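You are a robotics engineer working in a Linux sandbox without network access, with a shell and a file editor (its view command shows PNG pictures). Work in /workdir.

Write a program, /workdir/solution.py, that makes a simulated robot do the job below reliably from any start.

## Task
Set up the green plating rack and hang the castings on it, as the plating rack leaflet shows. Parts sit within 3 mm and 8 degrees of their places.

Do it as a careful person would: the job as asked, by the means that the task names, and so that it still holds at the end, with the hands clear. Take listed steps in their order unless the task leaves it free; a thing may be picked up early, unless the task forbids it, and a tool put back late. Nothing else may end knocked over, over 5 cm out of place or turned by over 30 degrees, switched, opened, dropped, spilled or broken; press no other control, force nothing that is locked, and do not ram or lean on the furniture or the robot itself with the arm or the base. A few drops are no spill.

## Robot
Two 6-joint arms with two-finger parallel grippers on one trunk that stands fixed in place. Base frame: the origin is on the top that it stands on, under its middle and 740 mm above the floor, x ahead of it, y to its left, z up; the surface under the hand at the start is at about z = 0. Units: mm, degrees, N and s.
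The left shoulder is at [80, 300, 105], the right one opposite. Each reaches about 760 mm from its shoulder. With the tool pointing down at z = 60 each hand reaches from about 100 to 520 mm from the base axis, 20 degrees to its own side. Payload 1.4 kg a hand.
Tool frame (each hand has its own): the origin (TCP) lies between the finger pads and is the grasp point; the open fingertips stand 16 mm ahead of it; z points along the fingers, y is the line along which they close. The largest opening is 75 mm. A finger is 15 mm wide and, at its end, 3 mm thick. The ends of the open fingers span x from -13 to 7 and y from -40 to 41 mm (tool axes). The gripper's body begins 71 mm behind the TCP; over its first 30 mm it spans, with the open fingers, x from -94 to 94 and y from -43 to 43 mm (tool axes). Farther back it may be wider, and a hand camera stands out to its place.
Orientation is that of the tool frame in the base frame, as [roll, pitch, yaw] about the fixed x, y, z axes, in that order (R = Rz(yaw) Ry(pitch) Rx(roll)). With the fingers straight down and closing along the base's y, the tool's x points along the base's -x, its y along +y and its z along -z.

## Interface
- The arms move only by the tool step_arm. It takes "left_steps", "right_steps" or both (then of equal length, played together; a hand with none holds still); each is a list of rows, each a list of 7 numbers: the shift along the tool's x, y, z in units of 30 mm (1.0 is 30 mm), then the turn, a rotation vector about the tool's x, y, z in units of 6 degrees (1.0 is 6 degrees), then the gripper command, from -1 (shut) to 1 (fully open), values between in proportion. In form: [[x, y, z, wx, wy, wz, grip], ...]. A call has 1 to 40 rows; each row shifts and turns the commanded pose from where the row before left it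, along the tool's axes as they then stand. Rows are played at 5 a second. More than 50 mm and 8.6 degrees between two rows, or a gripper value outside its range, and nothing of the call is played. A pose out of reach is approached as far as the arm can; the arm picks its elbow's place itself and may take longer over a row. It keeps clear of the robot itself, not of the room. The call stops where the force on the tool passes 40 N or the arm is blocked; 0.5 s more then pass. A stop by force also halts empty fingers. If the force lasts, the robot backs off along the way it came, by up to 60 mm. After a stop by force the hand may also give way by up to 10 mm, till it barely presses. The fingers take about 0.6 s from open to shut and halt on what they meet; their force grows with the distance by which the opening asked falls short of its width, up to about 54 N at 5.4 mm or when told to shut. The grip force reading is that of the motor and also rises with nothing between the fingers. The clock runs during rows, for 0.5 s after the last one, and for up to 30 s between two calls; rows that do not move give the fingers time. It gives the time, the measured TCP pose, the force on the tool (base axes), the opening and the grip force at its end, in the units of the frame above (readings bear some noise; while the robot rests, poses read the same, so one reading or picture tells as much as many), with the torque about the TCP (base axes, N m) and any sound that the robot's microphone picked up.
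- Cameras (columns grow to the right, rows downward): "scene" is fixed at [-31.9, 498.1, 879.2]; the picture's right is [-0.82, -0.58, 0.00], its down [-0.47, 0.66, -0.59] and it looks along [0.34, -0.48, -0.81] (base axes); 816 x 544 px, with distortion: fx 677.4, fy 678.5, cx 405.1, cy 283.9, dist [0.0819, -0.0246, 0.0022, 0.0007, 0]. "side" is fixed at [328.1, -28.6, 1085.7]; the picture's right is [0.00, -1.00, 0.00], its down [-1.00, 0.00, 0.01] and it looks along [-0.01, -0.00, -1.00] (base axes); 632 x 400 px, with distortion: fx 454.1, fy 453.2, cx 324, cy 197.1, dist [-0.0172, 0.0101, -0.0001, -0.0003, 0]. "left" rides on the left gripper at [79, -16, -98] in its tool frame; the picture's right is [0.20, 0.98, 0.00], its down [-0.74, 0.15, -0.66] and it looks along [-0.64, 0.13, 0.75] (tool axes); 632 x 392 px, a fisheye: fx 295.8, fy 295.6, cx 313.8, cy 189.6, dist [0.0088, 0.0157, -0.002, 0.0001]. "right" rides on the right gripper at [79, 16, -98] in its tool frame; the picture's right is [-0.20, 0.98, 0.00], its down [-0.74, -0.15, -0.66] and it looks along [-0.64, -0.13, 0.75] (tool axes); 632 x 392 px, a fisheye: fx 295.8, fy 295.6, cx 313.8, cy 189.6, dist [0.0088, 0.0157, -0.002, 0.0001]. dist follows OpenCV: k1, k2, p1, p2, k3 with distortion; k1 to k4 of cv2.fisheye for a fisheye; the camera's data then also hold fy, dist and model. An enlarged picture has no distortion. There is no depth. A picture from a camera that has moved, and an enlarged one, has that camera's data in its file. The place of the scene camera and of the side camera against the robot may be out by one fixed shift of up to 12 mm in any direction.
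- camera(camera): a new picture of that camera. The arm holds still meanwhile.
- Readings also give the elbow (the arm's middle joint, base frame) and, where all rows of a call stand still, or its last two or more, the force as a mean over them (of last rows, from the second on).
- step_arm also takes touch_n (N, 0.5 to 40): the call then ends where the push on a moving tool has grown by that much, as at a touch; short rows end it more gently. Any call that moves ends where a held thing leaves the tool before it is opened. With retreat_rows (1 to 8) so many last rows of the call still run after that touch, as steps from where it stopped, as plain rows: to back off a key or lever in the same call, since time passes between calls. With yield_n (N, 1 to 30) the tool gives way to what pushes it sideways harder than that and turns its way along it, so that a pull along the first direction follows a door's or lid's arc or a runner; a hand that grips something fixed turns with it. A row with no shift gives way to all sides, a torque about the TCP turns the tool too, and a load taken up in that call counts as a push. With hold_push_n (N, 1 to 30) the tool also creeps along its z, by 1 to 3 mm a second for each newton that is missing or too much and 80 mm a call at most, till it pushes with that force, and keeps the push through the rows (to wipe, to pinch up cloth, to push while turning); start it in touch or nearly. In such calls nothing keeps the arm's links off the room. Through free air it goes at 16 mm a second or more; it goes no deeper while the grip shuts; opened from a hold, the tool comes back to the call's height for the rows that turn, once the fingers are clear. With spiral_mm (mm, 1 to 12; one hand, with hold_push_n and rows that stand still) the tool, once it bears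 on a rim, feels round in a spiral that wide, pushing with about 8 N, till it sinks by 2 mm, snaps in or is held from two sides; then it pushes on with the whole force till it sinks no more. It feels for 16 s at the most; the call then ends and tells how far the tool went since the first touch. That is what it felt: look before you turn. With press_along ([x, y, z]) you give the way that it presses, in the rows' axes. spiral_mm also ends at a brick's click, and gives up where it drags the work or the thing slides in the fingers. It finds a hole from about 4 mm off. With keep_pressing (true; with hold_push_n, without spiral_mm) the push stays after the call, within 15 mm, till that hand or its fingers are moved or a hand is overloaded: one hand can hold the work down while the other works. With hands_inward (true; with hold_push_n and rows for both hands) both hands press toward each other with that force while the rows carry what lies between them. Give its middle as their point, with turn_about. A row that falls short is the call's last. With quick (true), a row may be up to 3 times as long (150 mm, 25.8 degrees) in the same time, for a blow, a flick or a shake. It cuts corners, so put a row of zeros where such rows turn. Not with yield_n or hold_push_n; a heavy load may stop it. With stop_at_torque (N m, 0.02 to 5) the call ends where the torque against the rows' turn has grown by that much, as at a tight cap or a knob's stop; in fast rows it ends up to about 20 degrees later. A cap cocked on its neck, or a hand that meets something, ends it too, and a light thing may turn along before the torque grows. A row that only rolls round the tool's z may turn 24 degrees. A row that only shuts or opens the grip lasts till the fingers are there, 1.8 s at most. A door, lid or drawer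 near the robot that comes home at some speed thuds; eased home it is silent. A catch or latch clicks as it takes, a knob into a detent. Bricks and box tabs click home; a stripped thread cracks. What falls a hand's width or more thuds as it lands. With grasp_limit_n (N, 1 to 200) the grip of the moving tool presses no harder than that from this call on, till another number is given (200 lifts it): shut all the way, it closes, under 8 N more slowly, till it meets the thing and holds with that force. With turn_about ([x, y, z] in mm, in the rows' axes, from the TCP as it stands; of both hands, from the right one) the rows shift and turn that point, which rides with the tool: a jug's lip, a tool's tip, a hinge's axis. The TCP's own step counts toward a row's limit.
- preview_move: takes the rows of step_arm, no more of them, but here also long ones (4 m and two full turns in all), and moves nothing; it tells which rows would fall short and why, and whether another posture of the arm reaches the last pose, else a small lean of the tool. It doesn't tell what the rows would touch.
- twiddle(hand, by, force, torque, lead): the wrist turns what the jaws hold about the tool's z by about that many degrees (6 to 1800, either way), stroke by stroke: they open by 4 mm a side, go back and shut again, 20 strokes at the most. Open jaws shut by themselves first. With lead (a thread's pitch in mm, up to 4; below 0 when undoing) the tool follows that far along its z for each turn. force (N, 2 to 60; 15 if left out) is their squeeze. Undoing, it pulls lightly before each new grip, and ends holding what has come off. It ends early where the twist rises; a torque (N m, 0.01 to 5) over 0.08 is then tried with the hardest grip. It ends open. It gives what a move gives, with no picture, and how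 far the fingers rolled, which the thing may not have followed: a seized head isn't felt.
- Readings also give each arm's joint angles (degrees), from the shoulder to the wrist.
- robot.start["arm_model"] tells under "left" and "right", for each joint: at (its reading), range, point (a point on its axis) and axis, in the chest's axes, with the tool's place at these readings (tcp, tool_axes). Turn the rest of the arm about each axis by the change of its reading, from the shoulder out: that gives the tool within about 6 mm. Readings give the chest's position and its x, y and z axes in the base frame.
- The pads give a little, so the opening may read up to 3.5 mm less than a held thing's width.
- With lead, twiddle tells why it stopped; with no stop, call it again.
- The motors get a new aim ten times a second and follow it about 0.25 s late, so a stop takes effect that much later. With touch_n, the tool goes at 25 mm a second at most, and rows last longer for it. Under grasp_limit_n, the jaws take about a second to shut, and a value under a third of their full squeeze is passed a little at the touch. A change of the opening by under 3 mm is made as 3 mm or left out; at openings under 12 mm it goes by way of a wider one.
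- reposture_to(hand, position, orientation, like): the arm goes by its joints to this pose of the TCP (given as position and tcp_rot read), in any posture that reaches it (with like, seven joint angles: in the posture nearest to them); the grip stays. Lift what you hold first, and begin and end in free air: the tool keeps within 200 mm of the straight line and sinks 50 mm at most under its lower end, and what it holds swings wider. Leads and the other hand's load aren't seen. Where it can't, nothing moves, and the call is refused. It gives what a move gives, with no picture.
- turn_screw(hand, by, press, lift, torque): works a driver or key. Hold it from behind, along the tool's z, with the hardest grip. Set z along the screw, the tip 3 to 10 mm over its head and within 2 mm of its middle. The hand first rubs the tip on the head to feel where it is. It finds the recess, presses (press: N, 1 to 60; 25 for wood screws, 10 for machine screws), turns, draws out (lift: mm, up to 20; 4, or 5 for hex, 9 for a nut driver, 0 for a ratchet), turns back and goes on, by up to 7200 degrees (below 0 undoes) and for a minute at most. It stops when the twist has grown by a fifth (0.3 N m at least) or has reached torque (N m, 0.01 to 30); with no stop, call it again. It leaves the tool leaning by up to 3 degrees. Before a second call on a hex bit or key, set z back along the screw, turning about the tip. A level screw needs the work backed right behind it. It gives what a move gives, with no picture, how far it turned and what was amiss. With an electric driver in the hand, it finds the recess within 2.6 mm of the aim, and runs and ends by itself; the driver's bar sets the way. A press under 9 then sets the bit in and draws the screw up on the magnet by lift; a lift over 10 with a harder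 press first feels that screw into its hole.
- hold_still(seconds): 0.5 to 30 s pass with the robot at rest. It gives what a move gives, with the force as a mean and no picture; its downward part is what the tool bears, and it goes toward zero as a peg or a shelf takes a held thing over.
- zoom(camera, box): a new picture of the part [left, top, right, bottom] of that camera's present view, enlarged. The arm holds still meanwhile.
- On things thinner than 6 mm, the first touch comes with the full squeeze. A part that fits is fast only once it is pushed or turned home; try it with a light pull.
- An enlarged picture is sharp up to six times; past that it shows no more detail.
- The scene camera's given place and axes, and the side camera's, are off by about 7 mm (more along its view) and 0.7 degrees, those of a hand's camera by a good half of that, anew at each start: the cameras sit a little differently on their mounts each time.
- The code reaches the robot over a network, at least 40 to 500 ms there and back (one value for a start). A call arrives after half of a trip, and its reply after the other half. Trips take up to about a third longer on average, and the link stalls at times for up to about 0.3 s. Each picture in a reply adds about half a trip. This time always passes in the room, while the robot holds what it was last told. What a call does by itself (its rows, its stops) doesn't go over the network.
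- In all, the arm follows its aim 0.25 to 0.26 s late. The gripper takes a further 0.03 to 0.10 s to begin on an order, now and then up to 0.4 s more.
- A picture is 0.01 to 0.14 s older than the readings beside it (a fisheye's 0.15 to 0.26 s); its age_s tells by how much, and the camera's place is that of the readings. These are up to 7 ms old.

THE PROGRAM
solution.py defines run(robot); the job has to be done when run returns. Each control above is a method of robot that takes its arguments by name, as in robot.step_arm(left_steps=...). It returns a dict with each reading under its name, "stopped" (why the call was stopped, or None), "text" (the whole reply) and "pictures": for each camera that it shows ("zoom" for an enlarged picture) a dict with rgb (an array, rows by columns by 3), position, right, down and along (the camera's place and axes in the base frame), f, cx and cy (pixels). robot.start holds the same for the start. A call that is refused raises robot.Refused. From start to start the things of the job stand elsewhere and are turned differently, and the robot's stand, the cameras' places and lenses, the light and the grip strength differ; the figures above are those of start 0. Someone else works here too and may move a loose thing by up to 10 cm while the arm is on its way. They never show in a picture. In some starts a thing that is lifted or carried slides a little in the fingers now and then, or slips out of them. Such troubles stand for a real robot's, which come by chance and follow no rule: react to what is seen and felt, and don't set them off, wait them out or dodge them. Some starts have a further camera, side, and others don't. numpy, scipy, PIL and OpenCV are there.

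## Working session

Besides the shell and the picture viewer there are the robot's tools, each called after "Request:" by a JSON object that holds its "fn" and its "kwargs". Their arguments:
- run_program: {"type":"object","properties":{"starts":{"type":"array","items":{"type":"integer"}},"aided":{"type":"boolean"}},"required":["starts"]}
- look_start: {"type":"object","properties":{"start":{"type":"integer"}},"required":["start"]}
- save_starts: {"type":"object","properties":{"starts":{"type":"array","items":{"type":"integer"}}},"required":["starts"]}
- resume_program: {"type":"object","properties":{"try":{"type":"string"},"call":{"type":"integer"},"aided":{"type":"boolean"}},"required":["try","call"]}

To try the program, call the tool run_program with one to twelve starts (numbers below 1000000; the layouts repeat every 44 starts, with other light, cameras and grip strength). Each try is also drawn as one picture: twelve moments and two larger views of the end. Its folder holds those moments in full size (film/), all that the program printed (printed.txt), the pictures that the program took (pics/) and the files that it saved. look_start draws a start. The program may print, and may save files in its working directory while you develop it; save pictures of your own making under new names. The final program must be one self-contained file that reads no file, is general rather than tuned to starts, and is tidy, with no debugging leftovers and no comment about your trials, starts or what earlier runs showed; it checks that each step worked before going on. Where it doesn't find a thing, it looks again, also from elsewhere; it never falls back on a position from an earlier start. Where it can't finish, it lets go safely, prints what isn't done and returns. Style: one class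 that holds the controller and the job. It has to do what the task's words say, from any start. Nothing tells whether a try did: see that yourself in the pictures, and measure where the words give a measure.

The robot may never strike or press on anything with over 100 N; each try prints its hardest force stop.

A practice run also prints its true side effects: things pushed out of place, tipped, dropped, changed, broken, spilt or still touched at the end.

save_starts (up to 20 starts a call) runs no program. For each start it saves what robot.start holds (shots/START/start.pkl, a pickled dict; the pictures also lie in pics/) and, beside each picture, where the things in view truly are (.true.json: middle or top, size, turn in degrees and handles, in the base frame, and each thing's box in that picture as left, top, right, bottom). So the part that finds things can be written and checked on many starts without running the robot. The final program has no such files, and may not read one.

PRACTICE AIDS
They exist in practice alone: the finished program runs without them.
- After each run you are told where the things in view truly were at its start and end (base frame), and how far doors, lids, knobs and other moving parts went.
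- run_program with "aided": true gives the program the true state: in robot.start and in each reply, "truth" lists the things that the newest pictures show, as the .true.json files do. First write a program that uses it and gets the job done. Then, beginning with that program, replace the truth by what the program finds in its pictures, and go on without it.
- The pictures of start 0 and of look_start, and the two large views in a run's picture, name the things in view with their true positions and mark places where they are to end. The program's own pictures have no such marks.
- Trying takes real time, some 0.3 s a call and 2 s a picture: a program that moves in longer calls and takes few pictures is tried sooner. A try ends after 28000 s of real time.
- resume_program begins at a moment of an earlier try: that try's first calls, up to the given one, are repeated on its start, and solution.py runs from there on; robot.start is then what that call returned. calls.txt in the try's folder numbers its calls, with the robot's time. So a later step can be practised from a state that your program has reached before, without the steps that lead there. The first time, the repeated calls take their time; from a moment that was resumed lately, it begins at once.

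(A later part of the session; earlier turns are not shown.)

```bash
cd /workdir && ls runs/076_start577 runs/076_start577/film; ls runs/076_start577/pics | wc -l; ls runs/076_start577/pics | head -30 | tr '\n' ' '; sed -n 1,260p runs/076_start577/calls.txt | awk '{printf "%s:%s:%s ", $1,$2,substr($4,1,2)}'
```

```text
runs/076_start577:
calls.txt
film
film.png
pics
printed.txt
solution.py

runs/076_start577/film:
00_0s.png
01_59s.png
02_98s.png
03_179s.png
04_264s.png
05_422s.png
06_581s.png
07_851s.png
08_998s.png
09_1232s.png
10_1451s.png
11_1713s.png
520
000_left.json 000_left.png 000_right.json 000_right.png 000_scene.json 000_scene.png 000_side.json 000_side.png 001_zoom.json 001_zoom.png 002_zoom.json 002_zoom.png 004_zoom.json 004_zoom.png 008_zoom.json 008_zoom.png 011_zoom.json 011_zoom.png 012_zoom.json 012_zoom.png 014_zoom.json 014_zoom.png 015_zoom.json 015_zoom.png 019_zoom.json 019_zoom.png 020_zoom.json 020_zoom.png 022_zoom.json 022_zoom.png 1:0.1:zo 2:0.4:zo 3:1.4:re 4:1.5:zo 5:6.5:st 6:7.3:re 7:7.5:zo 8:12.2:st 9:12.4:zo 10:12.7:zo 11:16.2:st 12:16.5:zo 13:17.3:zo 14:22.8:st 15:22.9:zo 16:23.1:zo 17:27.0:st 18:27.1:zo 19:33.0:st 20:33.1:zo 21:38.4:st 22:38.5:zo 23:42.5:st 24:42.7:zo 25:47.6:st 26:51.3:st 27:51.4:zo 28:51.7:zo 29:59.3:st 30:59.4:zo 31:64.5:st 32:64.6:zo 33:69.1:st 34:69.2:zo 35:74.8:st 36:74.9:zo 37:80.8:st 38:87.4:st 39:92.5:st 40:92.7:zo 41:92.9:zo 42:93.4:zo 43:93.7:zo 44:95.0:zo 45:95.4:zo 46:95.7:zo 47:96.1:zo 48:96.6:zo 49:97.0:zo 50:97.7:zo 51:98.2:zo 52:98.7:zo 53:99.4:zo 54:99.8:zo 55:100.2:zo 56:100.7:zo 57:107.5:st 58:108.3:re 59:118.7:st 60:121.3:st 61:121.4:zo 62:126.0:st 63:126.1:zo 64:128.1:st 65:129.5:st 66:133.0:st 67:133.2:zo 68:135.8:st 69:146.2:st 70:154.8:st 71:156.4:st 72:158.9:st 73:161.5:st 74:165.1:st 75:166.4:st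 76:169.0:st 77:170.1:re 78:178.9:st 79:179.7:st 80:179.9:zo 81:183.4:st 82:183.6:zo 83:185.5:st 84:187.8:st 85:189.2:st 86:191.1:st 87:192.5:st 88:196.6:st 89:196.7:zo 90:205.8:st 91:207.0:st 92:211.4:st 93:211.5:zo 94:214.5:st 95:214.7:zo 96:214.9:zo 97:217.8:st 98:220.1:st 99:222.5:st 100:226.5:st 101:226.7:zo 102:226.9:zo 103:228.5:st 104:231.2:st 105:231.3:zo 106:231.6:zo 107:233.8:re 108:240.1:st 109:240.3:zo 110:244.0:st 111:244.2:zo 112:246.1:st 113:247.6:st 114:250.8:st 115:251.0:zo 116:254.6:st 117:264.1:st 118:266.4:st 119:268.8:st 120:271.8:st 121:275.3:st 122:276.7:st 123:279.4:st 124:282.1:st 125:283.0:re 126:285.9:st 127:286.1:zo 128:290.3:st 129:290.4:zo 130:292.4:st 131:293.8:st 132:297.5:st 133:297.6:zo 134:306.6:st 135:308.8:st 136:313.0:st 137:313.2:zo 138:316.0:st 139:316.1:zo 140:316.4:zo 141:318.7:st 142:321.0:st 143:323.0:st 144:325.3:st 145:329.7:st 146:329.9:zo 147:330.1:zo 148:331.7:st 149:334.2:st 150:334.3:zo 151:334.6:zo 152:336.3:re 153:343.8:st 154:344.0:zo 155:347.3:st 156:347.5:zo 157:349.7:st 158:351.2:st 159:354.6:st 160:354.8:zo 161:358.8:st 162:364.3:st 163:373.9:st 164:380.6:st 165:391.4:st 166:400.0:st 167:404.6:st 168:407.3:st 169:415.6:st 170:418.1:st 171:420.1:st 172:421.6:st 173:423.4:st 174:425.5:st 175:433.7:st 176:435.8:st 177:442.0:st 178:442.9:st 179:443.8:re 180:447.2:st 181:456.1:st 182:459.5:st 183:459.6:zo 184:459.9:zo 185:466.3:st 186:468.5:st 187:468.6:zo 188:469.5:zo 189:469.8:zo 190:470.2:zo 191:470.5:zo 192:470.9:zo 193:471.4:zo 194:472.0:zo 195:472.5:zo 196:473.0:zo 197:473.5:zo 198:473.9:zo 199:474.6:zo 200:474.8:zo 201:475.2:zo 202:475.6:zo 203:478.9:st 204:479.7:re 205:487.0:st 206:487.1:zo 207:491.1:st 208:491.2:zo 209:493.2:st 210:496.0:st 211:497.5:st 212:500.7:st 213:500.9:zo 214:503.1:st 215:512.1:st 216:513.1:st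 217:517.8:st 218:517.9:zo 219:520.9:st 220:521.0:zo 221:521.3:zo 222:523.3:st 223:525.6:st 224:527.8:st 225:530.7:st 226:534.9:st 227:535.0:zo 228:535.3:zo 229:537.0:st 230:539.8:st 231:540.0:zo 232:540.2:zo 233:549.4:st 234:554.5:st 235:554.6:zo 236:554.9:zo 237:559.8:st 238:560.6:re 239:570.6:st 240:577.4:st 241:577.6:zo 242:581.2:st 243:581.4:zo 244:583.3:st 245:586.6:st 246:588.6:st 247:590.1:st 248:593.5:st 249:601.4:st 250:606.2:st 251:606.4:zo 252:609.7:st 253:612.0:st 254:612.1:zo 255:612.4:zo 256:615.4:st 257:615.6:zo 258:615.8:zo 259:618.0:st 260:620.7:st 
```

View /workdir/runs/076_start577/film.png

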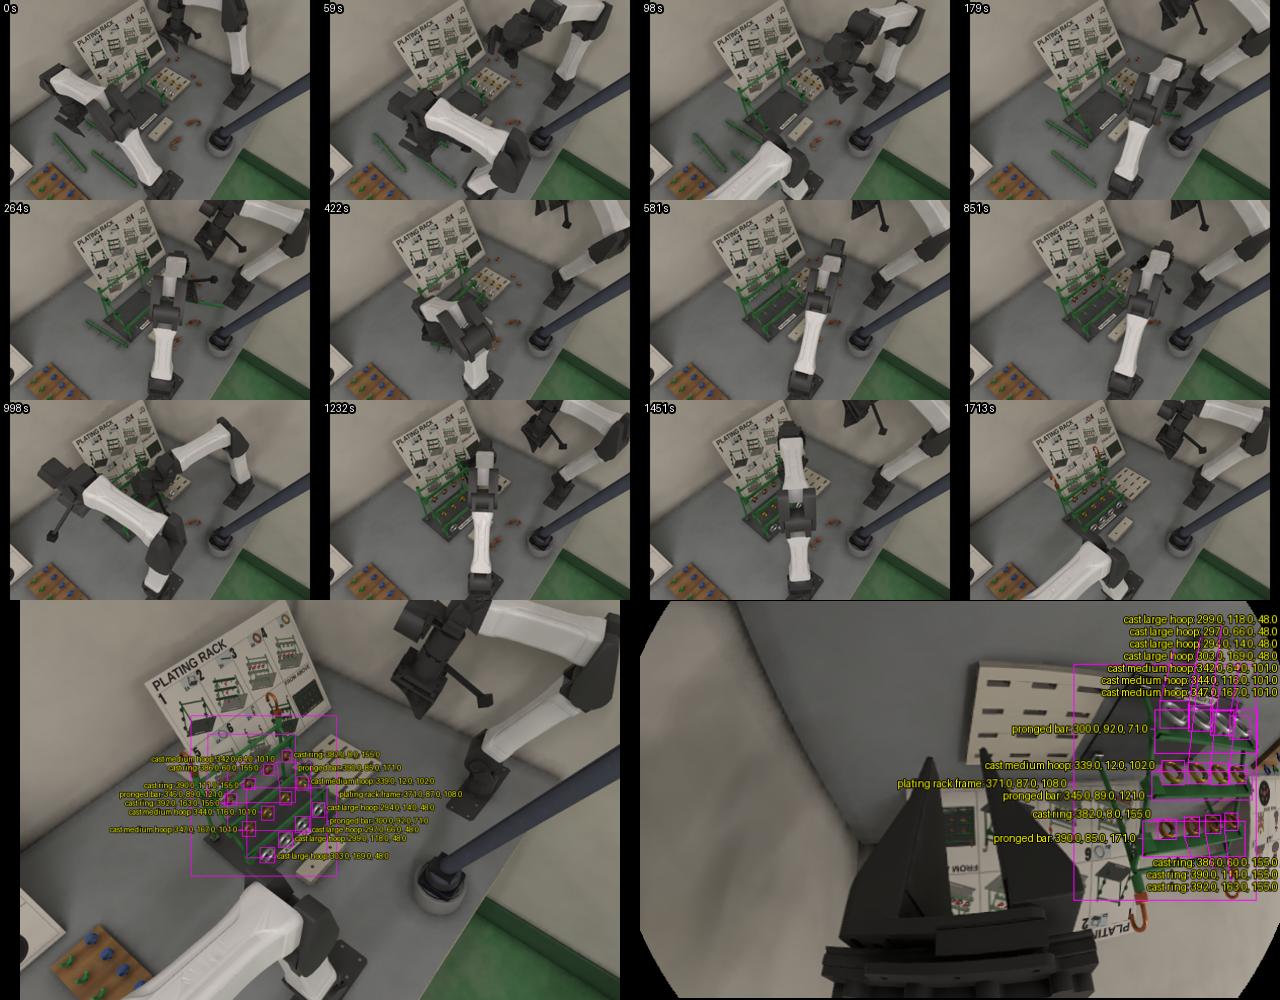

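View /workdir/runs/076_start577/film/05_422s.png

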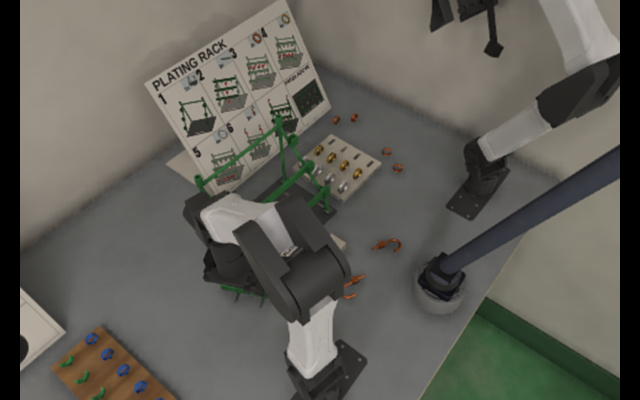

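```bash
cd /workdir && sed -n 880,1290p solution.py
```

```text
LIKENESSES = {kind: likenesses(kind) for kind in PARTS}
TRAY_SLOTS = [(kind, frame(x, y, 5 + RADIUS[kind])) for kind, y in (('medium hoop', -3.8), ('large hoop', 52.2))
              for x in (-60, -20, 20, 60)]

SPARE_OPENING = {False: 14., True: 10.}  # on the table and at the rack
BACK_OFF = 28.
STRAIGHT_IN = (36, 15, 0)  # how far back along its fingers a hand pauses on its way to a bar on the rack
ATTEMPTS = 12
FAILED_MEASURES = (ArithmeticError, IndexError, ValueError, cv2.error)  # from a picture with nothing to measure
TIGHT = 20.  # the cost of a reach that leaves no margin
THREADING = {'ring': 9.5, 'medium hoop': 11., 'large hoop': 11.}  # how high a casting is held to pass the prong's lip
RUBBING = [(2.5, 0), (0, 2.5), (-2.5, 0), (0, -2.5), (2.4, 2.4), (-2.4, 2.4), (-2.4, -2.4), (2.4, -2.4), (0, 0)]
SEAT_PLAY = {'bar': [2., 1., .5], 'hook': [3., 3., 6.], **dict.fromkeys(RADIUS, [1., 1., 6.])}  # likely turns
PARKED = np.array([0., -25, 110, 80, 0, 0])
MAST = np.array([[np.interp(z, [90, 570, 760], [0, -168, -120]), 0, z, 48 if z < 60 else 32]
                 for z in range(0, 760, 30)])
FEET = np.array([[60, side * y, z, 50] for side in (1, -1) for y, z in ((235, 30), (365, 30), (300, 60), (300, 130))])
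# An arm's errors: joint offsets, sag and play, then the tool's pose and the foot's place.
ARM_SIGMAS = np.r_[[2.] * 6, [.15] * 6, [.12] * 6, [1.5] * 3, [.4] * 3, [3.] * 3]
ARM_GUESS = np.r_[[0.] * 12, [-.14, -.04, -.04, -.12, -.14, -.18], [0.] * 9]
# A joint's lag: its friction, the friction's growth with load, its sag under the arm's weight and under a bar's;
# then the drift of the command.
LAG_GUESS = np.r_[.38, .17, .45, .54, .63, .58, 0, .12, .07, .28, .33, 0, 0, -.026, -.028, -.04, -.06, 0,
                  0, .03, .047, .35, .48, .45, 0, 0, 0]
LAG_SIGMAS = np.r_[[.13] * 6, 0, .02, .03, .08, .1, 0, [.03] * 6, 0, .012, .015, .1, .1, .1, [.3] * 3]
WEIGHT = {'bar': 1., 'hook': .17, **dict.fromkeys(RADIUS, .05)}
LEAST_STEP = np.array([.12, .35, .25, .15, .15, .15])  # friction lets no joint move by less
REACH = np.array([7., 7, 6, 4, 4, 2.5])  # mm for a degree of each joint
# Ways out of a narrow place: a shift in the base's axes, and one back along the fingers.
ESCAPES = [(0, 0, 45, 0), (0, 0, 100, 0), (0, 0, 0, 50), (0, 0, 0, 110), (-70, 0, 30, 0), (0, 70, 5, 0), (0, -70, 5, 0)]
HOME_GROUND = CORNERS[::2, :2] * [400, 385] + [140, 0]  # what the arms cover at the start
MAP_LOW, MAP_HIGH, MAP_CELL = np.array([-40, -800]), np.array([800, 800]), 4
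MAP_CELLS = np.mgrid[MAP_LOW[0]:MAP_HIGH[0]:MAP_CELL, MAP_LOW[1]:MAP_HIGH[1]:MAP_CELL, 0:1][..., 0].transpose(1, 2, 0)


def map_cells(points):
    cells = np.clip((points[:, :2] - MAP_LOW) / MAP_CELL + .5, 0, np.subtract(MAP_CELLS.shape[:2], 1))
    return tuple(cells.astype(int).T)


def cheapest(options):
    return min(options, key=lambda option: option.cost, default=None)


class Setback(Exception):
    """A step did not work out; the job looks again and goes on."""


class PlatingRackJob:
    """Controls both arms, and fills the rack's seats in the leaflet's order."""

    def __init__(self, robot):
        self.robot = robot
        self.lenses = dict(robot.start['pictures'])
        self.fixed = {name: self.given_pose(lens) for name, lens in self.lenses.items() if name in ('scene', 'side')}
        size = len(ARM_GUESS)
        self.arms = [self.new_arm('left', 1, slice(0, size)), self.new_arm('right', -1, slice(size, 2 * size))]
        self.read(robot.start)
        self.errors = np.r_[ARM_GUESS, ARM_GUESS, 0, 0, 0]  # those of both arms, then the rack's x, y and heading
        self.errors_cov = np.diag(np.square(np.r_[ARM_SIGMAS, ARM_SIGMAS, 15, 15, 2]))
        self.seats = seats()
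        self.rack = Bag(kind='frame', pose=np.eye(4), seat=None)
        self.things = []
        self.tries = []
        self.empty_places = []
        self.set_aside = []
        self.busy = None
        self.bar_lost = False
        self.fallen = None  # a bar that has fallen into the rack
        self.in_doubt = True
        self.searched_all = False
        self.overviews = []
        self.backdrops = {}
        self.clutter_depth = np.full((MAP_HIGH - MAP_LOW) // MAP_CELL, -200., np.float32)
        self.clutter_tall = np.zeros(self.clutter_depth.shape, bool)
        self.open_table = np.zeros(self.clutter_depth.shape, bool)
        self.plain = np.zeros(self.clutter_depth.shape, bool)
        self.walls = ConvexHull(HOME_GROUND).equations
        self.arm_room = 30.
        self.daring = 0.  # how much of its margins a hand may use up to get at a part in a narrow place

    @staticmethod
    def given_pose(lens):
        pose = frame(*lens['position'])
        pose[:3, :3] = Rotation.from_matrix(np.array([lens['right'], lens['down'], lens['along']]).T).as_matrix()
        return pose

    def new_arm(self, name, side, part):
        start = self.robot.start
        tool = frame(*start[name + '_position'])
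        tool[:3, :3] = Rotation.from_euler('xyz', start[name + '_tcp_rot'], degrees=True).as_matrix()
        q = angles_for(side, tool)
        return Bag(name=name, side=side, part=part, q=q, aim=q.copy(), play=np.zeros(6), grip=75., opening=75.,
                   mount=inv(tool) @ self.given_pose(self.lenses[name]), mount_cov=spread([2.2, 2.2, 4.5, .2, .2, .3]),
                   trim=np.eye(4), lag=LAG_GUESS, lag_cov=np.diag(np.square(LAG_SIGMAS)), told=None,
                   held=None, hold=None, first_hold=None, width=0., in_step=False, way_out=[], came_by=[],
                   body_room=12., bumps=[])

    # ------------------------------------------------------------ moving an arm

    def read(self, reply):
        for arm in self.arms:
            arm.told = [float(angle) for angle in reply[arm.name + '_joint angles']]
            q = (np.delete(arm.told, 2) - [0, 0, 0, 0, 90, 0]) * [-arm.side, 1, 1, 1, -arm.side, -arm.side]
            frames = chain(arm.side, q)
            rows = jacobian(frames, frames[-1, :3, 3])[:3]
            q += rows.T @ np.linalg.solve(rows @ rows.T + np.eye(3), reply[arm.name + '_position'] - frames[-1, :3, 3])
            arm.play = np.clip(arm.play + np.where(abs(q - arm.q) > .08, q - arm.q, 0) / .18, -1, 1)
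            arm.q, arm.opening = q, reply[arm.name + '_gripper_width']

    def tool_pose(self, arm, q=None, errors=None):
        """Where the tool truly is, now or at the joint readings q."""
        q, play = (arm.q, arm.play) if q is None else (q, 0)
        own = (self.errors if errors is None else errors)[arm.part]
        true = q + own[:6] + own[6:12] * gravity(chain(arm.side, q)) + own[12:18] * play
        return frame(*own[24:]) @ chain(arm.side, true)[-1] @ frame(*own[18:24]) @ arm.trim

    def solve(self, arm, pose):
        """The joint readings at which the tool truly has this pose."""
        q = ideal = angles_for(arm.side, pose)
        for _ in range(3):
            if leeway(q) > -10:
                q = q + ideal - angles_for(arm.side, self.tool_pose(arm, q))
        return q

    @staticmethod
    def lag_terms(arm, q, way):
        """What each joint's lag depends on, and the covariance of what that leaves open."""
        frames = chain(arm.side, q)
        load, drift = gravity(frames), np.linalg.pinv(jacobian(frames, frames[-1, :3, 3]))[:, :3]
        burden = np.zeros(6)
        if arm.held:
            burden = WEIGHT[arm.held.kind] * jacobian(frames, (frames[-1] @ arm.hold)[:3, 3])[2]
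        return (np.hstack([np.diag(way), np.diag(way * abs(load)), np.diag(load), np.diag(burden), drift]),
                .5 ** 2 * drift @ drift.T + np.diag(np.square([.04, .08, .08, .14, .13, .14])))

    def lag(self, arm, q, way):
        """How far each joint comes to rest behind its command."""
        return self.lag_terms(arm, q, way)[0] @ arm.lag

    def learn_lag(self, arm, way):
        arm.lag_cov[-3:, -3:] += .15 ** 2 * np.eye(3)
        terms, noise = self.lag_terms(arm, arm.q, way)
        moved = way != 0
        terms, surprise = terms[moved], (arm.aim - arm.q - terms @ arm.lag)[moved]
        weight = inv(terms @ arm.lag_cov @ terms.T + noise[moved][:, moved])
        gain = arm.lag_cov @ terms.T @ weight
        arm.lag = arm.lag + gain @ surprise / max(1, np.sqrt(surprise @ weight @ surprise / 15))
        arm.lag_cov -= gain @ terms @ arm.lag_cov

    def play_rows(self, arm, aims, **options):
        poses = [chain(arm.side, q)[-1] for q in [arm.aim] + aims]
        rows = [[*map(float, twist(inv(a) @ b) / [30, 30, 30, 6, 6, 6]), arm.grip / 37.5 - 1]
                for a, b in zip(poses, poses[1:])]
        for first in range(0, len(rows), 40):
            reply = self.robot.step_arm(**{arm.name + '_steps': rows[first:first + 40]}, **options)
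            self.read(reply)
            arm.aim = aims[first:first + 40][-1]
            halted = reply['stopped'] or 'short' in reply['text']
            if halted and 'left the tool' not in reply['text'] or 'leant' in reply['text']:
                arm.bumps.append(arm.q)
            if halted:
                arm.in_step, self.busy = False, None
                if 'other arm' in reply['text']:
                    self.arm_room = min(self.arm_room + 8, 54)
                if "robot's body" in reply['text']:
                    arm.body_room = min(arm.body_room + 6, 30)
                raise Setback(f"the {arm.name} arm stopped: {reply['stopped'] or 'a row fell short'}")

    def drive(self, arm, path, pace=30., free=True):
        """Moves smoothly through these joint readings, by up to `pace` mm a row, aiming ahead by the joints' lag."""
        self.get_in_step(arm)
        aims, lengths, q, play, slack = [arm.aim], [0.], arm.q, arm.play, self.errors[arm.part][12:18]
        for target in path:
            change = target - q - slack * play
            way = np.sign(change) * (abs(change) > .6 * LEAST_STEP)
            before, q, play = q, np.where(way, target - slack * way, q), np.where(way, way, play)
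            taut = before + self.lag(arm, before, .7 * way)
            aims.append(np.where(way * (aims[-1] - taut) > 0, aims[-1], taut))
            aim, least = q + self.lag(arm, q, way), aims[-1] + np.clip(q - before, -.4, .4) * .7
            aims.append(np.clip(np.where(way * (least - aim) > 0, least, aim), LOWEST, HIGHEST))
        for a, b in zip(aims, aims[1:]):
            poses = [chain(arm.side, q)[-1] for q in np.linspace(a, b, 7)]
            steps = np.array([twist(inv(c) @ d) for c, d in zip(poses, poses[1:])]) * [1, 1, 1, 5, 5, 5]
            lengths.append(lengths[-1] + 6 * norm(steps.reshape(-1, 3), axis=1).max() + 1e-6)
        times = np.linspace(0, 1, 4 + int(1.5 * lengths[-1] / pace))[1:]
        along = lengths[-1] * np.r_[times ** 2 * (3 - 2 * times), 1]
        self.play_rows(arm, list(np.array([np.interp(along, lengths, column) for column in np.transpose(aims)]).T))
        self.learn_lag(arm, free * way * (way * (arm.q - before) > .25))

    def glide(self, arm, poses, pace=8., free=True):
        """Moves the tool through these poses in straight lines."""
        here, path = self.tool_pose(arm), []
        for pose in poses:
            change = twist(inv(here) @ pose)
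            shares = np.linspace(0, 1, 2 + int(max(norm(change[:3]) / 30, norm(change[3:]) / 6)))[1:]
            path += [self.solve(arm, here @ frame(*share * change)) for share in shares]
            here = pose
        if leeway(np.array(path)).min() < -1:
            raise Setback(f'out of reach of the {arm.name} arm')
        self.drive(arm, path, pace, free)

    def settle(self, arm, target, about, tolerance, free=True):
        """Nudges the fewest joints until the tool is at `target`, within a tolerance given in the frame `about`."""
        rider, tolerance, misses = inv(target) @ about, np.array(tolerance, float), [np.inf] * 3
        for _ in range(6 if free else 3):
            here = self.tool_pose(arm) @ rider
            miss = twist(inv(here) @ about) / tolerance
            misses.append(norm(miss))
            if abs(miss).max() < 1 or misses[-1] > .9 * misses[-4 if free else -3]:
                return
            rows = np.kron(np.eye(2), here[:3, :3].T) @ jacobian(chain(arm.side, arm.q), here[:3, 3])
            rows /= tolerance[:, None]
            choices, noise = [(miss @ miss, np.zeros(6))], self.lag_terms(arm, arm.q, np.zeros(6))[1]
            for used in list(itertools.product((False, True), repeat=6))[1:]:
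                step = np.linalg.lstsq(rows * used, miss, rcond=None)[0] * used
                step = np.sign(step) * np.maximum(abs(step), LEAST_STEP)
                scatter = np.sum(rows * used @ noise * rows * used)
                choices.append((np.sum((miss - rows @ step) ** 2) + .6 * scatter, step))
            step = min(choices, key=lambda choice: choice[0])[1]
            if not step.any():
                return
            self.drive(arm, [arm.q + self.errors[arm.part][12:18] * arm.play + step], 5., free)

    def set_grip(self, arm, opening):
        self.get_in_step(arm)
        arm.grip = float(np.clip(opening, 0, 75))
        self.play_rows(arm, [arm.aim] * 3)

    def get_in_step(self, arm, afresh=False):
        """Gives the arm a command that is known exactly, since rows only count from the last one and drift."""
        if arm.in_step and not afresh:
            return
        aim, doubt = np.clip(arm.q, LOWEST + .5, HIGHEST - .5), 0.
        pose = chain(arm.side, aim)[-1]
        turned = Rotation.from_matrix(pose[:3, :3]).as_euler('xyz', degrees=True)
        try:
            self.read(self.robot.reposture_to(hand=arm.name, position=pose[:3, 3].tolist(),
                                              orientation=turned.tolist(), like=arm.told))
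        except self.robot.Refused:
            if arm.in_step:
                return
            doubt = 6.
        arm.aim, arm.in_step, arm.lag = aim, True, np.r_[arm.lag[:-3], 0, 0, 0]
        arm.lag_cov[-3:], arm.lag_cov[:, -3:] = 0, 0
        arm.lag_cov[-3:, -3:] = doubt ** 2 * np.eye(3)

    # ------------------------------------------------------------ keeping clear

    def body_balls(self, arm, q, tool, opening, first_link=10):
        hand = hand_balls(arm.side, round(opening))
        return np.vstack([np.c_[apply(tool, hand[:, :3]), hand[:, 3]], link_balls(chain(arm.side, q))[first_link:]])

    def other(self, arm):
        return self.arms[arm.side > 0]

    def robot_balls(self, arms):
        """Balls that cover the mast and, with the room that the robot keeps around them, these arms as they stand."""
        balls = np.vstack([np.zeros((0, 4))]
                          + [self.body_balls(arm, arm.q, self.tool_pose(arm), 75, 0) for arm in arms])
        balls[balls[:, 3] < 1, 3] = 20
        return np.vstack([MAST, balls[balls[:, 3] > 6] + [0, 0, 0, self.arm_room]])

    def body_gap(self, arm, q):
        """The distance from the open hand to its upper arm, to the feet of arms and mast, and to former stops."""
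        frames = chain(arm.side, q)
        hand, own = self.body_balls(arm, q, frames[-1], 75, -5), np.vstack([link_balls(frames)[:10], MAST[:4], FEET])
        return min([(cdist(hand[:, :3], own[:, :3]) - hand[:, 3:] - own[:, 3]).min()]
                   + [norm((q - bump) * REACH) / 2 - 10 for bump in arm.bumps])

    def clutter_gap(self, balls, cautious):
        """The distance to things that are not the job's.  They are taken to slope, or to be sheer if `cautious`."""
        depth, tall = self.clutter_depth[map_cells(balls)], self.clutter_tall[map_cells(balls)]
        above = np.where(tall, balls[:, 2] - 330 if cautious else (balls[:, 2] - 12 - 1.45 * depth) / 1.76, np.inf)
        return (np.maximum(-depth, np.minimum(above, balls[:, 2] - 22)) - balls[:, 3]).min()

    def gaps(self, balls, others, ignored=(), enough=10., cautious=False):
        """The distances from these balls to the table, the walls, the clutter, the balls `others` and each thing."""
        sides = (-balls[:, :2] @ self.walls[:, :2].T - self.walls[:, 2]).min(1, initial=1e3) - .6 * balls[:, 3]
        low, high = (balls[:, :3] - balls[:, 3:]).min(0), (balls[:, :3] + balls[:, 3:]).max(0)
        others = others[box_distance(others[:, :3] - (low + high) / 2, (high - low) / 2) < others[:, 3] + enough]
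        gaps = [(balls[:, 2] - balls[:, 3]).min(), (sides - balls[:, 3]).min(),
                *(self.clutter_gap(balls, sheer) for sheer in range(1 + cautious)),
                (cdist(balls[:, :3], others[:, :3]) - balls[:, 3:] - others[:, 3]).min(initial=enough)]
        for thing in self.things:
            shape = SHAPES[thing.kind]
            middle, size = apply(thing.pose, shape.middle), abs(thing.pose[:3, :3]) @ shape.half + 25
            near = (middle + size > low).all() and (middle - size < high).all() and all(thing is not x for x in ignored)
            gaps.append(gap_to(shape, thing.pose, balls, enough) if near else enough)
        return np.minimum(enough, gaps)

    def gap(self, *arguments, **options):
        return self.gaps(*arguments, **options).min()

    def gaps_at(self, arm, q, others, cautious):
        """The same for an arm and its load at the joint readings q, and its hand's distance to the robot's body."""
        tool = self.tool_pose(arm, q)
        balls = self.body_balls(arm, q, tool, max(arm.grip, arm.opening))
        if arm.held:
            load = SHAPES[arm.held.kind].balls
            balls = np.vstack([balls, np.c_[apply(tool @ arm.hold, load[:, :3]), load[:, 3]]])
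        return np.r_[self.gaps(balls, others, [arm.held], 16., cautious),
                     min(16., self.body_gap(arm, q) + 10 - arm.body_room)]

    def route(self, arm, goal, margin, cautious=False):
        """Joint readings that lead to the goal clear of everything, or None."""
        others = self.robot_balls([self.other(arm)])
        ends = [arm.q, goal]
        end_gaps = [self.gaps_at(arm, q, others, cautious) for q in ends]
        rng = np.random.default_rng(len(self.tries))
        nodes = ends + [q + [0, -lift, fold, 0, 0, 0] for q in ends for lift in (7, 15, 28) for fold in (-10, 0, 18)]
        nodes += [q + [swing, -lift, 0, 0, 0, 0] for q in ends for swing, lift in itertools.product((-6, 6), (3, 20))]
        nodes += [np.r_[q[0], PARKED[1:4] + [0, -raised, 0], q[4:] * roll] for q in ends for raised in (0, 25)
                  for roll in (0, 1)]
        nodes += [arm.q + (goal - arm.q) * share + rng.normal([0, -15, -5, 0, 0, 0], [12, 14, 18, 15, 12, 15])
                  for share in np.linspace(0, 1, 40)]
        nodes += [self.solve(arm, frame(*shift) @ self.tool_pose(arm, q) @ frame(z=-out))
                  for q in ends for *shift, out in ESCAPES]
        nodes += arm.came_by

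        def has_room(q):
            needed = np.min([gaps - 2 + norm((q - end) * REACH) / 8 for gaps, end in zip(end_gaps, ends)], 0)
            needed = np.minimum(needed, margin if cautious else np.minimum(2 + needed / 4, margin))
            return (self.gaps_at(arm, q, others, cautious) >= needed).all()

        spare = min(3, leeway(np.array(ends)).min() - .1)
        nodes = np.array(ends + [q for q in nodes[2:] if leeway(q) > spare and q[1] > PARKED[1] - 8 and has_room(q)])
        lengths = cdist(nodes * REACH, nodes * REACH) + 25
        cleared = set()

        def is_clear(a, b):
            leg = np.linspace(nodes[a], nodes[b], 2 + int(lengths[a, b] / min(18, 7 + margin)))
            if all(map(has_room, rng.permutation(leg[1:-1]))):
                cleared.add((a, b))
            else:
                lengths[a, b] = lengths[b, a] = np.inf
            return (a, b) in cleared

        for _ in range(1200):
            following, path = dijkstra(lengths, indices=1, return_predecessors=True)[1], [0]
            if following[0] < 0:
                break
            while path[-1] != 1:
                path.append(following[path[-1]])
            if all(leg in cleared or is_clear(*leg) for leg in zip(path, path[1:])):
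                return list(nodes[path[1:]])
        return None

    def travel(self, arm, goal, grip=None, insist=True):
        """Goes to these joint readings by a clear way; if it insists, the other arm has to swing out of that."""
        if leeway(goal) < 0:
            raise Setback(f'out of reach of the {arm.name} arm')
        arm.grip = arm.grip if grip is None else float(grip)
        path = self.route(arm, goal, 13, True) or self.route(arm, goal, 9)
        if not path and insist:
            self.attempt(self.park, self.other(arm), -50 * arm.side, None, False)
            path = self.route(arm, goal, 9) or self.route(arm, goal, 1)
        if not path:
            raise Setback(f'no clear way for the {arm.name} arm')
        arm.came_by = [arm.q] + path
        self.drive(arm, path, 24. if arm.held else 36.)

    @staticmethod
    def idle_swing(arm, rack):
        toward = rack[:2, 3] - np.multiply(JOINTS[0][0][:2], [1, arm.side])
        return np.degrees(np.arctan2(toward[1], toward[0])) + 42 * arm.side

    def stand_by(self, arm, postures, others=None, insist=True):
        """Brings an arm to the first of these postures for which there is room."""
        others = self.robot_balls([self.other(arm)]) if others is None else others
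        goal = max(postures, key=lambda q: self.gaps_at(arm, q, others, True).min())
        if abs(goal - arm.q).max() > 4:
            self.travel(arm, goal, insist=insist)

    def park(self, arm, swing=None, others=None, insist=True):
        """Folds an arm up, facing as near to `swing` as there is room; by default away from the rack."""
        swing = self.idle_swing(arm, self.rack.pose) if swing is None else swing
        self.stand_by(arm, [PARKED + [swing + turn, 0, -raised, 0, 0, 0] for turn in sorted(range(-60, 61, 15), key=abs)
                            for raised in (0, 25)], others, insist)

    def uncover(self, place):
        """Parks the arms where they hide from the fixed cameras the fewest seats of a rack at that place."""
        rays = np.vstack([np.linspace(camera[:3, 3], apply(place, seat.pose[:3, 3]), 40)
                          for camera in self.fixed.values() for seat in self.seats])
        postures = [PARKED + [swing, 30 * lean, -40 * lean, 0, 0, 0] for swing in range(-105, 106, 15)
                    for lean in range(3)]

        def cost(arm, q):
            balls = self.body_balls(arm, q, self.tool_pose(arm, q), 0, 0)
            hidden = (cdist(rays, balls[:, :3]) < balls[:, 3] + 20).reshape(len(rays) // 40, -1).any(1)
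            return hidden.sum() + abs(q[0] - self.idle_swing(arm, place)) / 40 + q[1] / 15

        for arm in self.arms:
            self.attempt(self.stand_by, arm, sorted(postures, key=functools.partial(cost, arm)))

    def room_for(self, arm, tool):
        """The balls that the other arm has to keep clear of when this one goes to that pose."""
        return np.vstack([self.robot_balls([arm]),
                          self.body_balls(arm, self.solve(arm, tool), tool, 75) + [0, 0, 0, self.arm_room + 18]])

    def make_way(self, arm, tool):
        """Parks the other arm unless it is idle and well clear of where this one is going."""
        idle, others = self.other(arm), self.room_for(arm, tool)
        if self.busy is not arm or self.gaps_at(idle, idle.q, others, False).min() < 15:
            self.park(idle, others=others)
        self.busy = arm

    # ------------------------------------------------------------ looking

    def camera_pose(self, name):
        if name in self.fixed:
```

```bash
cd /workdir && cat > solution.py <<'EOF'
def run(robot):
    s = robot.start
    print(s['text'][:1500])
    try:
        r = robot.reposture_to(hand='left', position=list(s['left_position']), orientation=list(s['left_tcp_rot']), like=list(s['left_joint angles']))
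        print('REPOSTURE', r['text'][:300])
    except robot.Refused as e:
        print('REFUSED', e)
EOF
cat mk.sh; sed -n 1,200p t.py | head -30; ls src
```

```text
#!/bin/bash
# mk.sh [test file] : dev build;  mk.sh final : clean build
cd /workdir
if [ "$1" = final ]; then cat src/p*.py > solution.py; else cat src/p*.py src/over.txt src/dbg.txt ${1:-t.py} > solution.py; fi
python3 -m py_compile solution.py && wc -l solution.py
NOSIDE=False;MAXBAD=14;ATTEMPTS=10
def main(j):
    j.run()
dbg.txt
over.txt
p0.py
p1.py
p2.py
p3.py
p4.py
p5.py
```

Request:
{"fn": "resume_program", "kwargs": {"try": "076_start577", "call": 163}}

```text
start 577: the program ran to its end; ended at 375 s after 1 calls; force stops 0; side effects: rack bar is still touched; picture: runs/077_start577/film.png
truly, at the start (base frame, mm): plating rack frame middle [367.0, 85.0, 108.0], turned -92.0 degrees; pronged bar middle [393.0, 256.0, 9.0], turned -175.0 degrees; pronged bar middle [263.0, 324.0, 9.0], turned 2.0 degrees; pronged bar middle [450.0, 404.0, 9.0], turned 174.0 degrees; cast ring middle [239.0, -228.0, 12.0], turned -157.0 degrees; cast ring middle [461.0, -271.0, 12.0], turned 84.0 degrees; cast ring middle [429.0, -308.0, 12.0], turned -90.0 degrees; cast ring middle [291.0, -256.0, 12.0], turned -158.0 degrees; cast medium hoop middle [301.0, -145.0, 20.0], turned -91.0 degrees; cast medium hoop middle [341.0, -146.0, 20.0], turned -91.0 degrees; cast medium hoop middle [381.0, -147.0, 20.0], turned -91.0 degrees; cast medium hoop middle [421.0, -148.0, 20.0], turned -91.0 degrees; cast large hoop middle [302.0, -89.0, 23.0], turned -91.0 degrees; cast large hoop middle [342.0, -90.0, 23.0], turned -91.0 degrees; cast large hoop middle [382.0, -91.0, 23.0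], turned -91.0 degrees; cast large hoop middle [422.0, -92.0, 23.0], turned -91.0 degrees
truly, at the end (base frame, mm): plating rack frame middle [367.0, 85.0, 108.0], turned -92.0 degrees; pronged bar middle [527.0, 37.0, 227.0], turned 100.0 degrees; pronged bar middle [341.0, 87.0, 121.0], turned -92.0 degrees; pronged bar middle [296.0, 88.0, 71.0], turned -92.0 degrees; cast ring middle [239.0, -228.0, 12.0], turned -157.0 degrees; cast ring middle [461.0, -271.0, 12.0], turned 84.0 degrees; cast ring middle [429.0, -308.0, 12.0], turned -90.0 degrees; cast ring middle [291.0, -256.0, 12.0], turned -158.0 degrees; cast medium hoop middle [301.0, -145.0, 20.0], turned -91.0 degrees; cast medium hoop middle [341.0, -146.0, 20.0], turned -91.0 degrees; cast medium hoop middle [381.0, -147.0, 20.0], turned -91.0 degrees; cast medium hoop middle [421.0, -148.0, 20.0], turned -91.0 degrees; cast large hoop middle [302.0, -89.0, 23.0], turned -91.0 degrees; cast large hoop middle [342.0, -90.0, 23.0], turned -91.0 degrees; cast large hoop middle [382.0, -91.0, 23.0], turned -91.0 degrees; cast large hoop middle [422.0, -92.0, 23.0], turned -91.0 degrees
t: 373.9
left_position: [513.8, 5.1, 265.0]
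left_tcp_rot: [143.1, 33.4, 97.3]
left_force: [-3.3, 3.3, -3.1]
left_moment: [0.0, 0.01, 0.1]
left_gripper_width: 5.3
left_grip_force: 53.4
left_joint angles: [37.8, 34.9, 0.0, 38.3, 59.0, 96.6, -36.4]
left_elbow: [195.2, 195.0, 322.1]
right_position: [225.9, -314.0, 181.7]
right_tcp_rot: [179.7, 14.7, 175.0]
right_force: [1.5, -0.1, 2.0]
right_moment: [0.06, 0.0, -0.02]
right_gripper_width: 75.0
right_grip_force: 0.0
right_joint angles: [-5.2, -24.9, 0.0, 110.0, 80.2, 89.6, -0.2]
right_elbow: [-30.9, -292.0, 344.8]
left joints allow a turn about the tool's z of: [80.0, -160.0]
chest position: [0.1, -0.1, 104.9]
chest axes: [[1.0, 0.0, 0.0], [0.0, 1.0, 0.0], [0.0, 0.0, 1.0]]
REPOSTURE t: 374.8
left_position: [513.6, 5.6, 264.5]
left_tcp_rot: [143.0, 33.1, 96.9]
left_force: [-4.4, 2.4, -3.4]
left_moment: [-0.03, -0.05, 0.01]
left_gripper_width: 5.3
left_grip_force: 53.1
left_joint angles: [37.8, 34.8, 0.0, 38.4, 59.1, 96.5, -36.9]
left_elbow: [195.2, 195.0, 322.1]
right_position:
```

```bash
cd /workdir && cat src/over.txt | head -50; cat src/dbg.txt | cut -c1-260; cat t9.py | cut -c1-220
```

```text
def over(v,items,size=420,crop=True,hidden=None,txt=''):
    hd=v.hidden if hidden is None else hidden
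    U=[outline(v,s,T,hd)[1] for s,T in items];h,w=v.rgb.shape[:2];lo=np.zeros(2);n=max(h,w)
    if crop and items:
        a=np.clip(project(v,apply(items[0][1],items[0][0].hulls.reshape(-1,3))),0,[w,h]);n=min(n,np.ptp(a,axis=0).max()*1.35+16);lo=(a.min(0)+a.max(0)-n)/2
    z=size/n;g=(255*(v.rgb[...,::-1]/255.)**.7).astype(np.uint8);g[...,0][hd>0]=g[...,0][hd>0]*.7+60
    im=cv2.warpAffine(g,np.array([[z,0,-z*lo[0]],[0,z,-z*lo[1]]]),(size,size if crop and items else int(h*z)),flags=cv2.INTER_CUBIC)
    for u in U:
        for x in u: cv2.circle(im,tuple(((x-lo)*z*8).round().astype(int)),6,(255,0,255),-1,16,3)
    cv2.putText(im,txt,(2,12),0,.42,(0,255,255));return im
def tile(ims,n):
    h=max(i.shape[0] for i in ims);w=max(i.shape[1] for i in ims);M=np.zeros((h*((len(ims)+n-1)//n),w*n,3),np.uint8)
    for k,i in enumerate(ims): M[k//n*h:k//n*h+i.shape[0],k%n*w:k%n*w+i.shape[1]]=i
    return M

# ---- development logging
import pickle,time,sys,traceback,os
np.set_printoptions(suppress=True,linewidth=200,precision=2)
LOG=open('log.txt','w');T0=time.time();D=Bag(near=0,tc=0,tm={},rack=None,n=0,calls=0,t=0,fits=[],obs=[],mv=[])
_print=print
def L(*a): _print(f'[{D.calls} {D.t:.0f}s/{time.time()-T0:.0f}]',*a,file=LOG,flush=True)
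def print(*a): L('PRINT',*a,'CRASH '+traceback.format_exc() if isinstance(a[0],FAILED_MEASURES) else '')
class Spy:
    def __init__(s,r): s.r=r;s.start=r.start;s.Refused=r.Refused
    def __getattr__(s,n):
        def f(**k):
            t0=time.time();r=getattr(s.r,n)(**k);D.tm[n]=D.tm.get(n,0)+np.array([1,time.time()-t0]);D.calls+=1;D.t=r.get('t',D.t)
            for t in r.get('truth') or []:
                if 'frame' in t['name'] and D.rack and t!=D.rack: L('!! RACK MOVED',t['centre'],t['yaw'],t['tilt'])
            if r.get('truth'): D.tc=D.calls;D.truth=r['truth'];D.rack=next((t for t in D.truth if 'frame' in t['name']),D.rack)
            if n!='zoom':
                D.last=r;ex=[l for l in r['text'].split('\n') if not l.startswith(('left_','right_','t:','chest','left joints','right joints','every row','stops so far'))]
                if ex: L('  text',n,ex)
            return r
        return f
_fit,_best=fit,best_fit
def rec(view,shape,r,hidden,guess,cov):
    who=next(n for i in range(2,9) if (n:=sys._getframe(i).f_code.co_name) not in('<genexpr>','tipped','likeliest','fit','best_fit'));k=next((k for k,s in [*SHAPES.items(),('cbar',CLOSE_UPS['bar'])] if s is shape),shape.colour);n=len(D.fits)
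    L(f'  fit#{n} {who} {k} v{view.id}{view.name} sc {r.score:.2f} n{r.count}',twist(inv(guess)@r.pose) if cov is not None else np.r_[r.pose[:3,3],heading(r.pose)].round(1))
    D.fits.append(dict(v=view.id,kind=k,who=who,pose=r.pose,guess=guess,cov=cov,cam=view.pose.copy(),score=r.score,count=r.count,hidden=cv2.imencode('.png',hidden)[1]))
def fit(view,shape,guess,cov,hidden,*a,**k):
    r=_fit(view,shape,guess,cov,hidden,*a,**k)
    if 'start' not in k and sys._getframe(1).f_code.co_name!='joint_fit': rec(view,shape,r,hidden,guess,cov)
    return r
def best_fit(view,shape,guesses,sig,hidden):
    r=_best(view,shape,guesses,sig,hidden);rec(view,shape,r,hidden,guesses,None);return r
def truly(seat):
    if not D.rack or seat.kind=='hook': return ''
    S=frame(*D.rack['centre'][:2],rz=D.rack['yaw']+90)@seat.pose@frame(-11*(seat.kind=='bar'))
    c=[np.r_[apply(inv(S),t['centre']),(t['yaw']-D.rack['yaw']+90)%180-90,t.get('tilt',0)] for t in D.truth if t['name'].endswith(seat.kind)]
    return 'TRUE '+str(min(c,key=lambda e:norm(e[:3])).round(1)) if c else ''
class Dbg(PlatingRackJob):
    def take_view(s,*a):
        v=super().take_view(*a);v.id=D.n;D.n+=1
        D.obs.append(dict(name=v.name,jpg=cv2.imencode('.jpg',v.rgb,[1,90,cv2.IMWRITE_JPEG_SAMPLING_FACTOR,cv2.IMWRITE_JPEG_SAMPLING_FACTOR_444])[1],f=v.f,centre=v.centre,pose=v.pose,hidden=cv2.imencode('.png',v.hidden)[1],call=D.calls));return v
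    def sight_rack(s,arm,*a):
        v=super().sight_rack(arm,*a);D.mv.append(('rack',arm.name,arm.q,arm.aim,arm.play,inv(s.rack.pose)@v.pose,arm.mount));L('  rack',s.errors[-3:],'trim',twist(arm.trim));return v
    def drive(s,arm,path,pace=30.,free=True):
        q0,a0=arm.q,arm.aim;super().drive(arm,path,pace,free);D.mv.append(('drive',arm.name,q0,a0,np.array(path),arm.aim,arm.q,pace,free))
    def settle(s,arm,target,about,tol,*a,**k):
        e=lambda:twist(inv(about)@s.tool_pose(arm)@inv(target)@about);e0=e();c=D.calls;super().settle(arm,target,about,tol,*a,**k);L('  settle',D.calls-c,e0.round(1),'->',e().round(1),'F',D.last[arm.name+'_force'])
    def plan(s,seat):
        p=super().plan(seat)
        if p: L('  ->',p.arm.name,p.thing.pose[:3,3].round(),'grasp',twist(p.grasp.pose).round(),'via',p.via is not None and (p.via[:3,3].round(),round(heading(p.via))),round(p.cost,1))
        return p
    def best_salvage(s):
        P=s.fallen.on_rack;L('  FALLEN',apply(P,[[0,-115,0],[0,115,0]]).round().ravel(),'prongs',-P[:3,0].round(1),'top',P[:3,2].round(1));D.mv.append(('fallen',P));p=super().best_salvage()
        K=list(itertools.product('0 0- 0+ 180 180- 180+ 90 -90 -90- -90+ 50 130 -130 -50'.split(),(0,52,-52,102,-102),(1,-1),(0,-4,4),range(-75,91,15)))
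        if p: L('  SALV',p.arm.name,K[[x is p.grasp for x in salvage_grasps()].index(True)],len(p.way),round(p.cost,1))
        return p
    def glide(s,arm,poses,*a,**k):
        super().glide(arm,poses,*a,**k)
        if arm.held and arm.held is s.fallen: L('   gl',twist(inv(poses[-1])@s.tool_pose(arm)).round(1),arm.opening,D.last[arm.name+'_force'])
    def inspect(s,arm,seat):
        super().inspect(arm,seat);seat.kind in RADIUS or not seat.thing or L('  MISS',seat.kind,(inv(seat.pose)@seat.thing.on_rack)[:3,3].round(1),np.round(s.seat_miss(seat),1),'yaw %.0f'%((heading(seat.thing.on_rack)+90)%180-90),truly(seat))
    def set_grip(s,arm,o): super().set_grip(arm,o);L('  grip',o,arm.opening,truly(D.seat) if o and s.busy and D.near else '')
    def bring(s,arm,p,*a,**k):
        r=super().bring(arm,p,*a,**k);D.near=1;D.lm=(s.held_miss(arm,p).round(1),truly(D.seat))
        if not r: L('  BLOCKED',*D.lm,'F',D.last[arm.name+'_force'])
        return r
    def touch_down(s,arm,t):
        r=super().touch_down(arm,t);L('  TOUCH %.1f'%r,twist(inv(t)@s.tool_pose(arm)).round(1),'F',D.last[arm.name+'_force']);return r
    def let_go(s,arm):
        if D.near: L('  before',*D.lm)
        super().let_go(arm)
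    def remeasure(s,t,views):
        r=super().remeasure(t,views);t.sc=r.score
        for v in views: D.fits.append(dict(v=v.id,kind=t.kind,who='review',pose=r.pose,guess=t.pose,cov=None,cam=v.pose.copy(),score=r.score,count=r.count,hidden=cv2.imencode('.png',s.masked_for(v,t))[1]))
        return r
    def review(s):
        super().review()
        if D.tc<D.calls-2: s.set_grip(s.arms[0],s.arms[0].grip)
        for t in s.seats:
            if t.thing and (t.kind==D.seat.kind or not s.is_done(t)): L('  REVIEW',t.kind,(inv(t.pose)@t.thing.on_rack)[:3,3].round(1),'%.0f'%s.seat_miss(t)[1],'yaw %.0f s%.2f'%((heading(t.thing.on_rack)+90)%180-90,t.thing.sc),truly(t))
    def sight_at_rack(s,arm,t,*a):
        r=super().sight_at_rack(arm,t,*a)
        if arm.held: L('  seen',r,(inv(D.seat.pose)@inv(s.rack.pose)@t.pose)[:3,3].round(1),truly(D.seat))
        return r
    def sight_part(s,arm,t,*a):
        r=super().sight_part(arm,t,*a);c=[x['centre']+[x['yaw'],x.get('tilt',0)] for x in getattr(D,'truth',[]) if x['name'].endswith(t.kind)]
        if c: L('  is',min(c,key=lambda x:norm(x[:3]-t.pose[:3,3])))
        return r
    def correct_arm(s,arm,a,b):
        t=s.tool_pose(arm);super().correct_arm(arm,a,b);L('  CORRECT',arm.name,b.round(),(b-a).round(1),(apply(s.tool_pose(arm)@inv(t),a)-a).round(1))
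    def work_on(s,seat):
        D.seat=seat;D.near=0;super().work_on(seat)
    def recover(s):
        D.bad=getattr(D,'bad',0)+1
        if D.bad>MAXBAD or sum(len(a.bumps) for a in s.arms)>4: raise KeyError('enough')
        super().recover()
    def dump(s):
        st={k:v for k,v in vars(s).items() if k not in('robot','lenses','drive')}
        for v in s.overviews: v.cache={}
        for k in range(0,len(D.obs),200): pickle.dump(D.obs[k:k+200],open(f'obs{k:04d}.pkl','wb'))
        pickle.dump(dict(fits=D.fits,mv=D.mv,st=st,truth=getattr(D,'truth',None)),open('dbg.pkl','wb'))
def traced(name):
    f=getattr(Dbg,name)
    def g(s,*a,**k):
        L(name,*[getattr(x,'name',None) or getattr(x,'kind','') for x in a if isinstance(x,Bag)])
        try: return f(s,*a,**k)
        except Setback as e: L('!!',name,e);raise
    setattr(Dbg,name,g)
for n in('find_rack','calibrate_arm','survey','travel','pick','seat_part','set_down','recover','plan','inspect','turn_hook','take_out','shift_casting','review','look_closer','salvage','draw_out','find_fallen_bar'):
    if hasattr(Dbg,n): traced(n)
def run(robot):
    if NOSIDE: robot.start['pictures'].pop('side',None)
    j=Dbg(Spy(robot))
    try: main(j)
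    except Exception: L(traceback.format_exc());_print(traceback.format_exc()[-90:])
    finally: L('TIME',D.tm);j.dump();sys.stdout.write(' '.join(f'{s.kind[0]}{"%.1f/%.0f"%j.seat_miss(s) if s.thing else "-"}' for s in j.seats))
NOSIDE=False;MAXBAD=12
def main(j):
    rng=np.random.default_rng(int(abs(sum(j.robot.start['left_position'])*100+sum(j.robot.start['right_position'])*1000)))
    k=int(rng.integers(3));drive=j.drive
    def dropping(arm,path,pace=30.,free=True):
        if arm.held and pace>20 and D.seat is j.seats[k] and not getattr(D,'dropped',0):
            Q=np.array([arm.q]+list(path));s=np.r_[0,np.cumsum(norm(np.diff(Q,axis=0)*REACH,axis=1))];t=np.linspace(0,1,60);a=s[-1]*t*t*(3-2*t)
            qs=np.array([np.interp(a,s,c) for c in Q.T]).T;P=[inv(j.rack.pose)@j.tool_pose(arm,q)@arm.hold for q in qs]
            over=[i for i,p in enumerate(P) if (abs(p[:2,3])<[90,150]).all()]
            if over:
                i=int(rng.choice(over));D.dropped=1;drive(arm,[q for q,x in zip(Q[1:],s[1:]) if x<a[i]]+[qs[i]],pace)
                j.set_grip(arm,30);j.set_grip(arm,0);L('DROP',k,len(over),twist(P[i]).round());_print('drop',k,twist(P[i]).round());raise Setback('dropped')
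        drive(arm,path,pace,free)
    j.drive=dropping
    for n in j.fixed: j.overview(n)
    for a in j.arms: j.attempt(j.raise_arm,a)
    j.get_ready()
    j.complete(j.seats[:3])
    j.uncover(j.rack.pose)
    for n in j.fixed: j.gauged_view(n)
```

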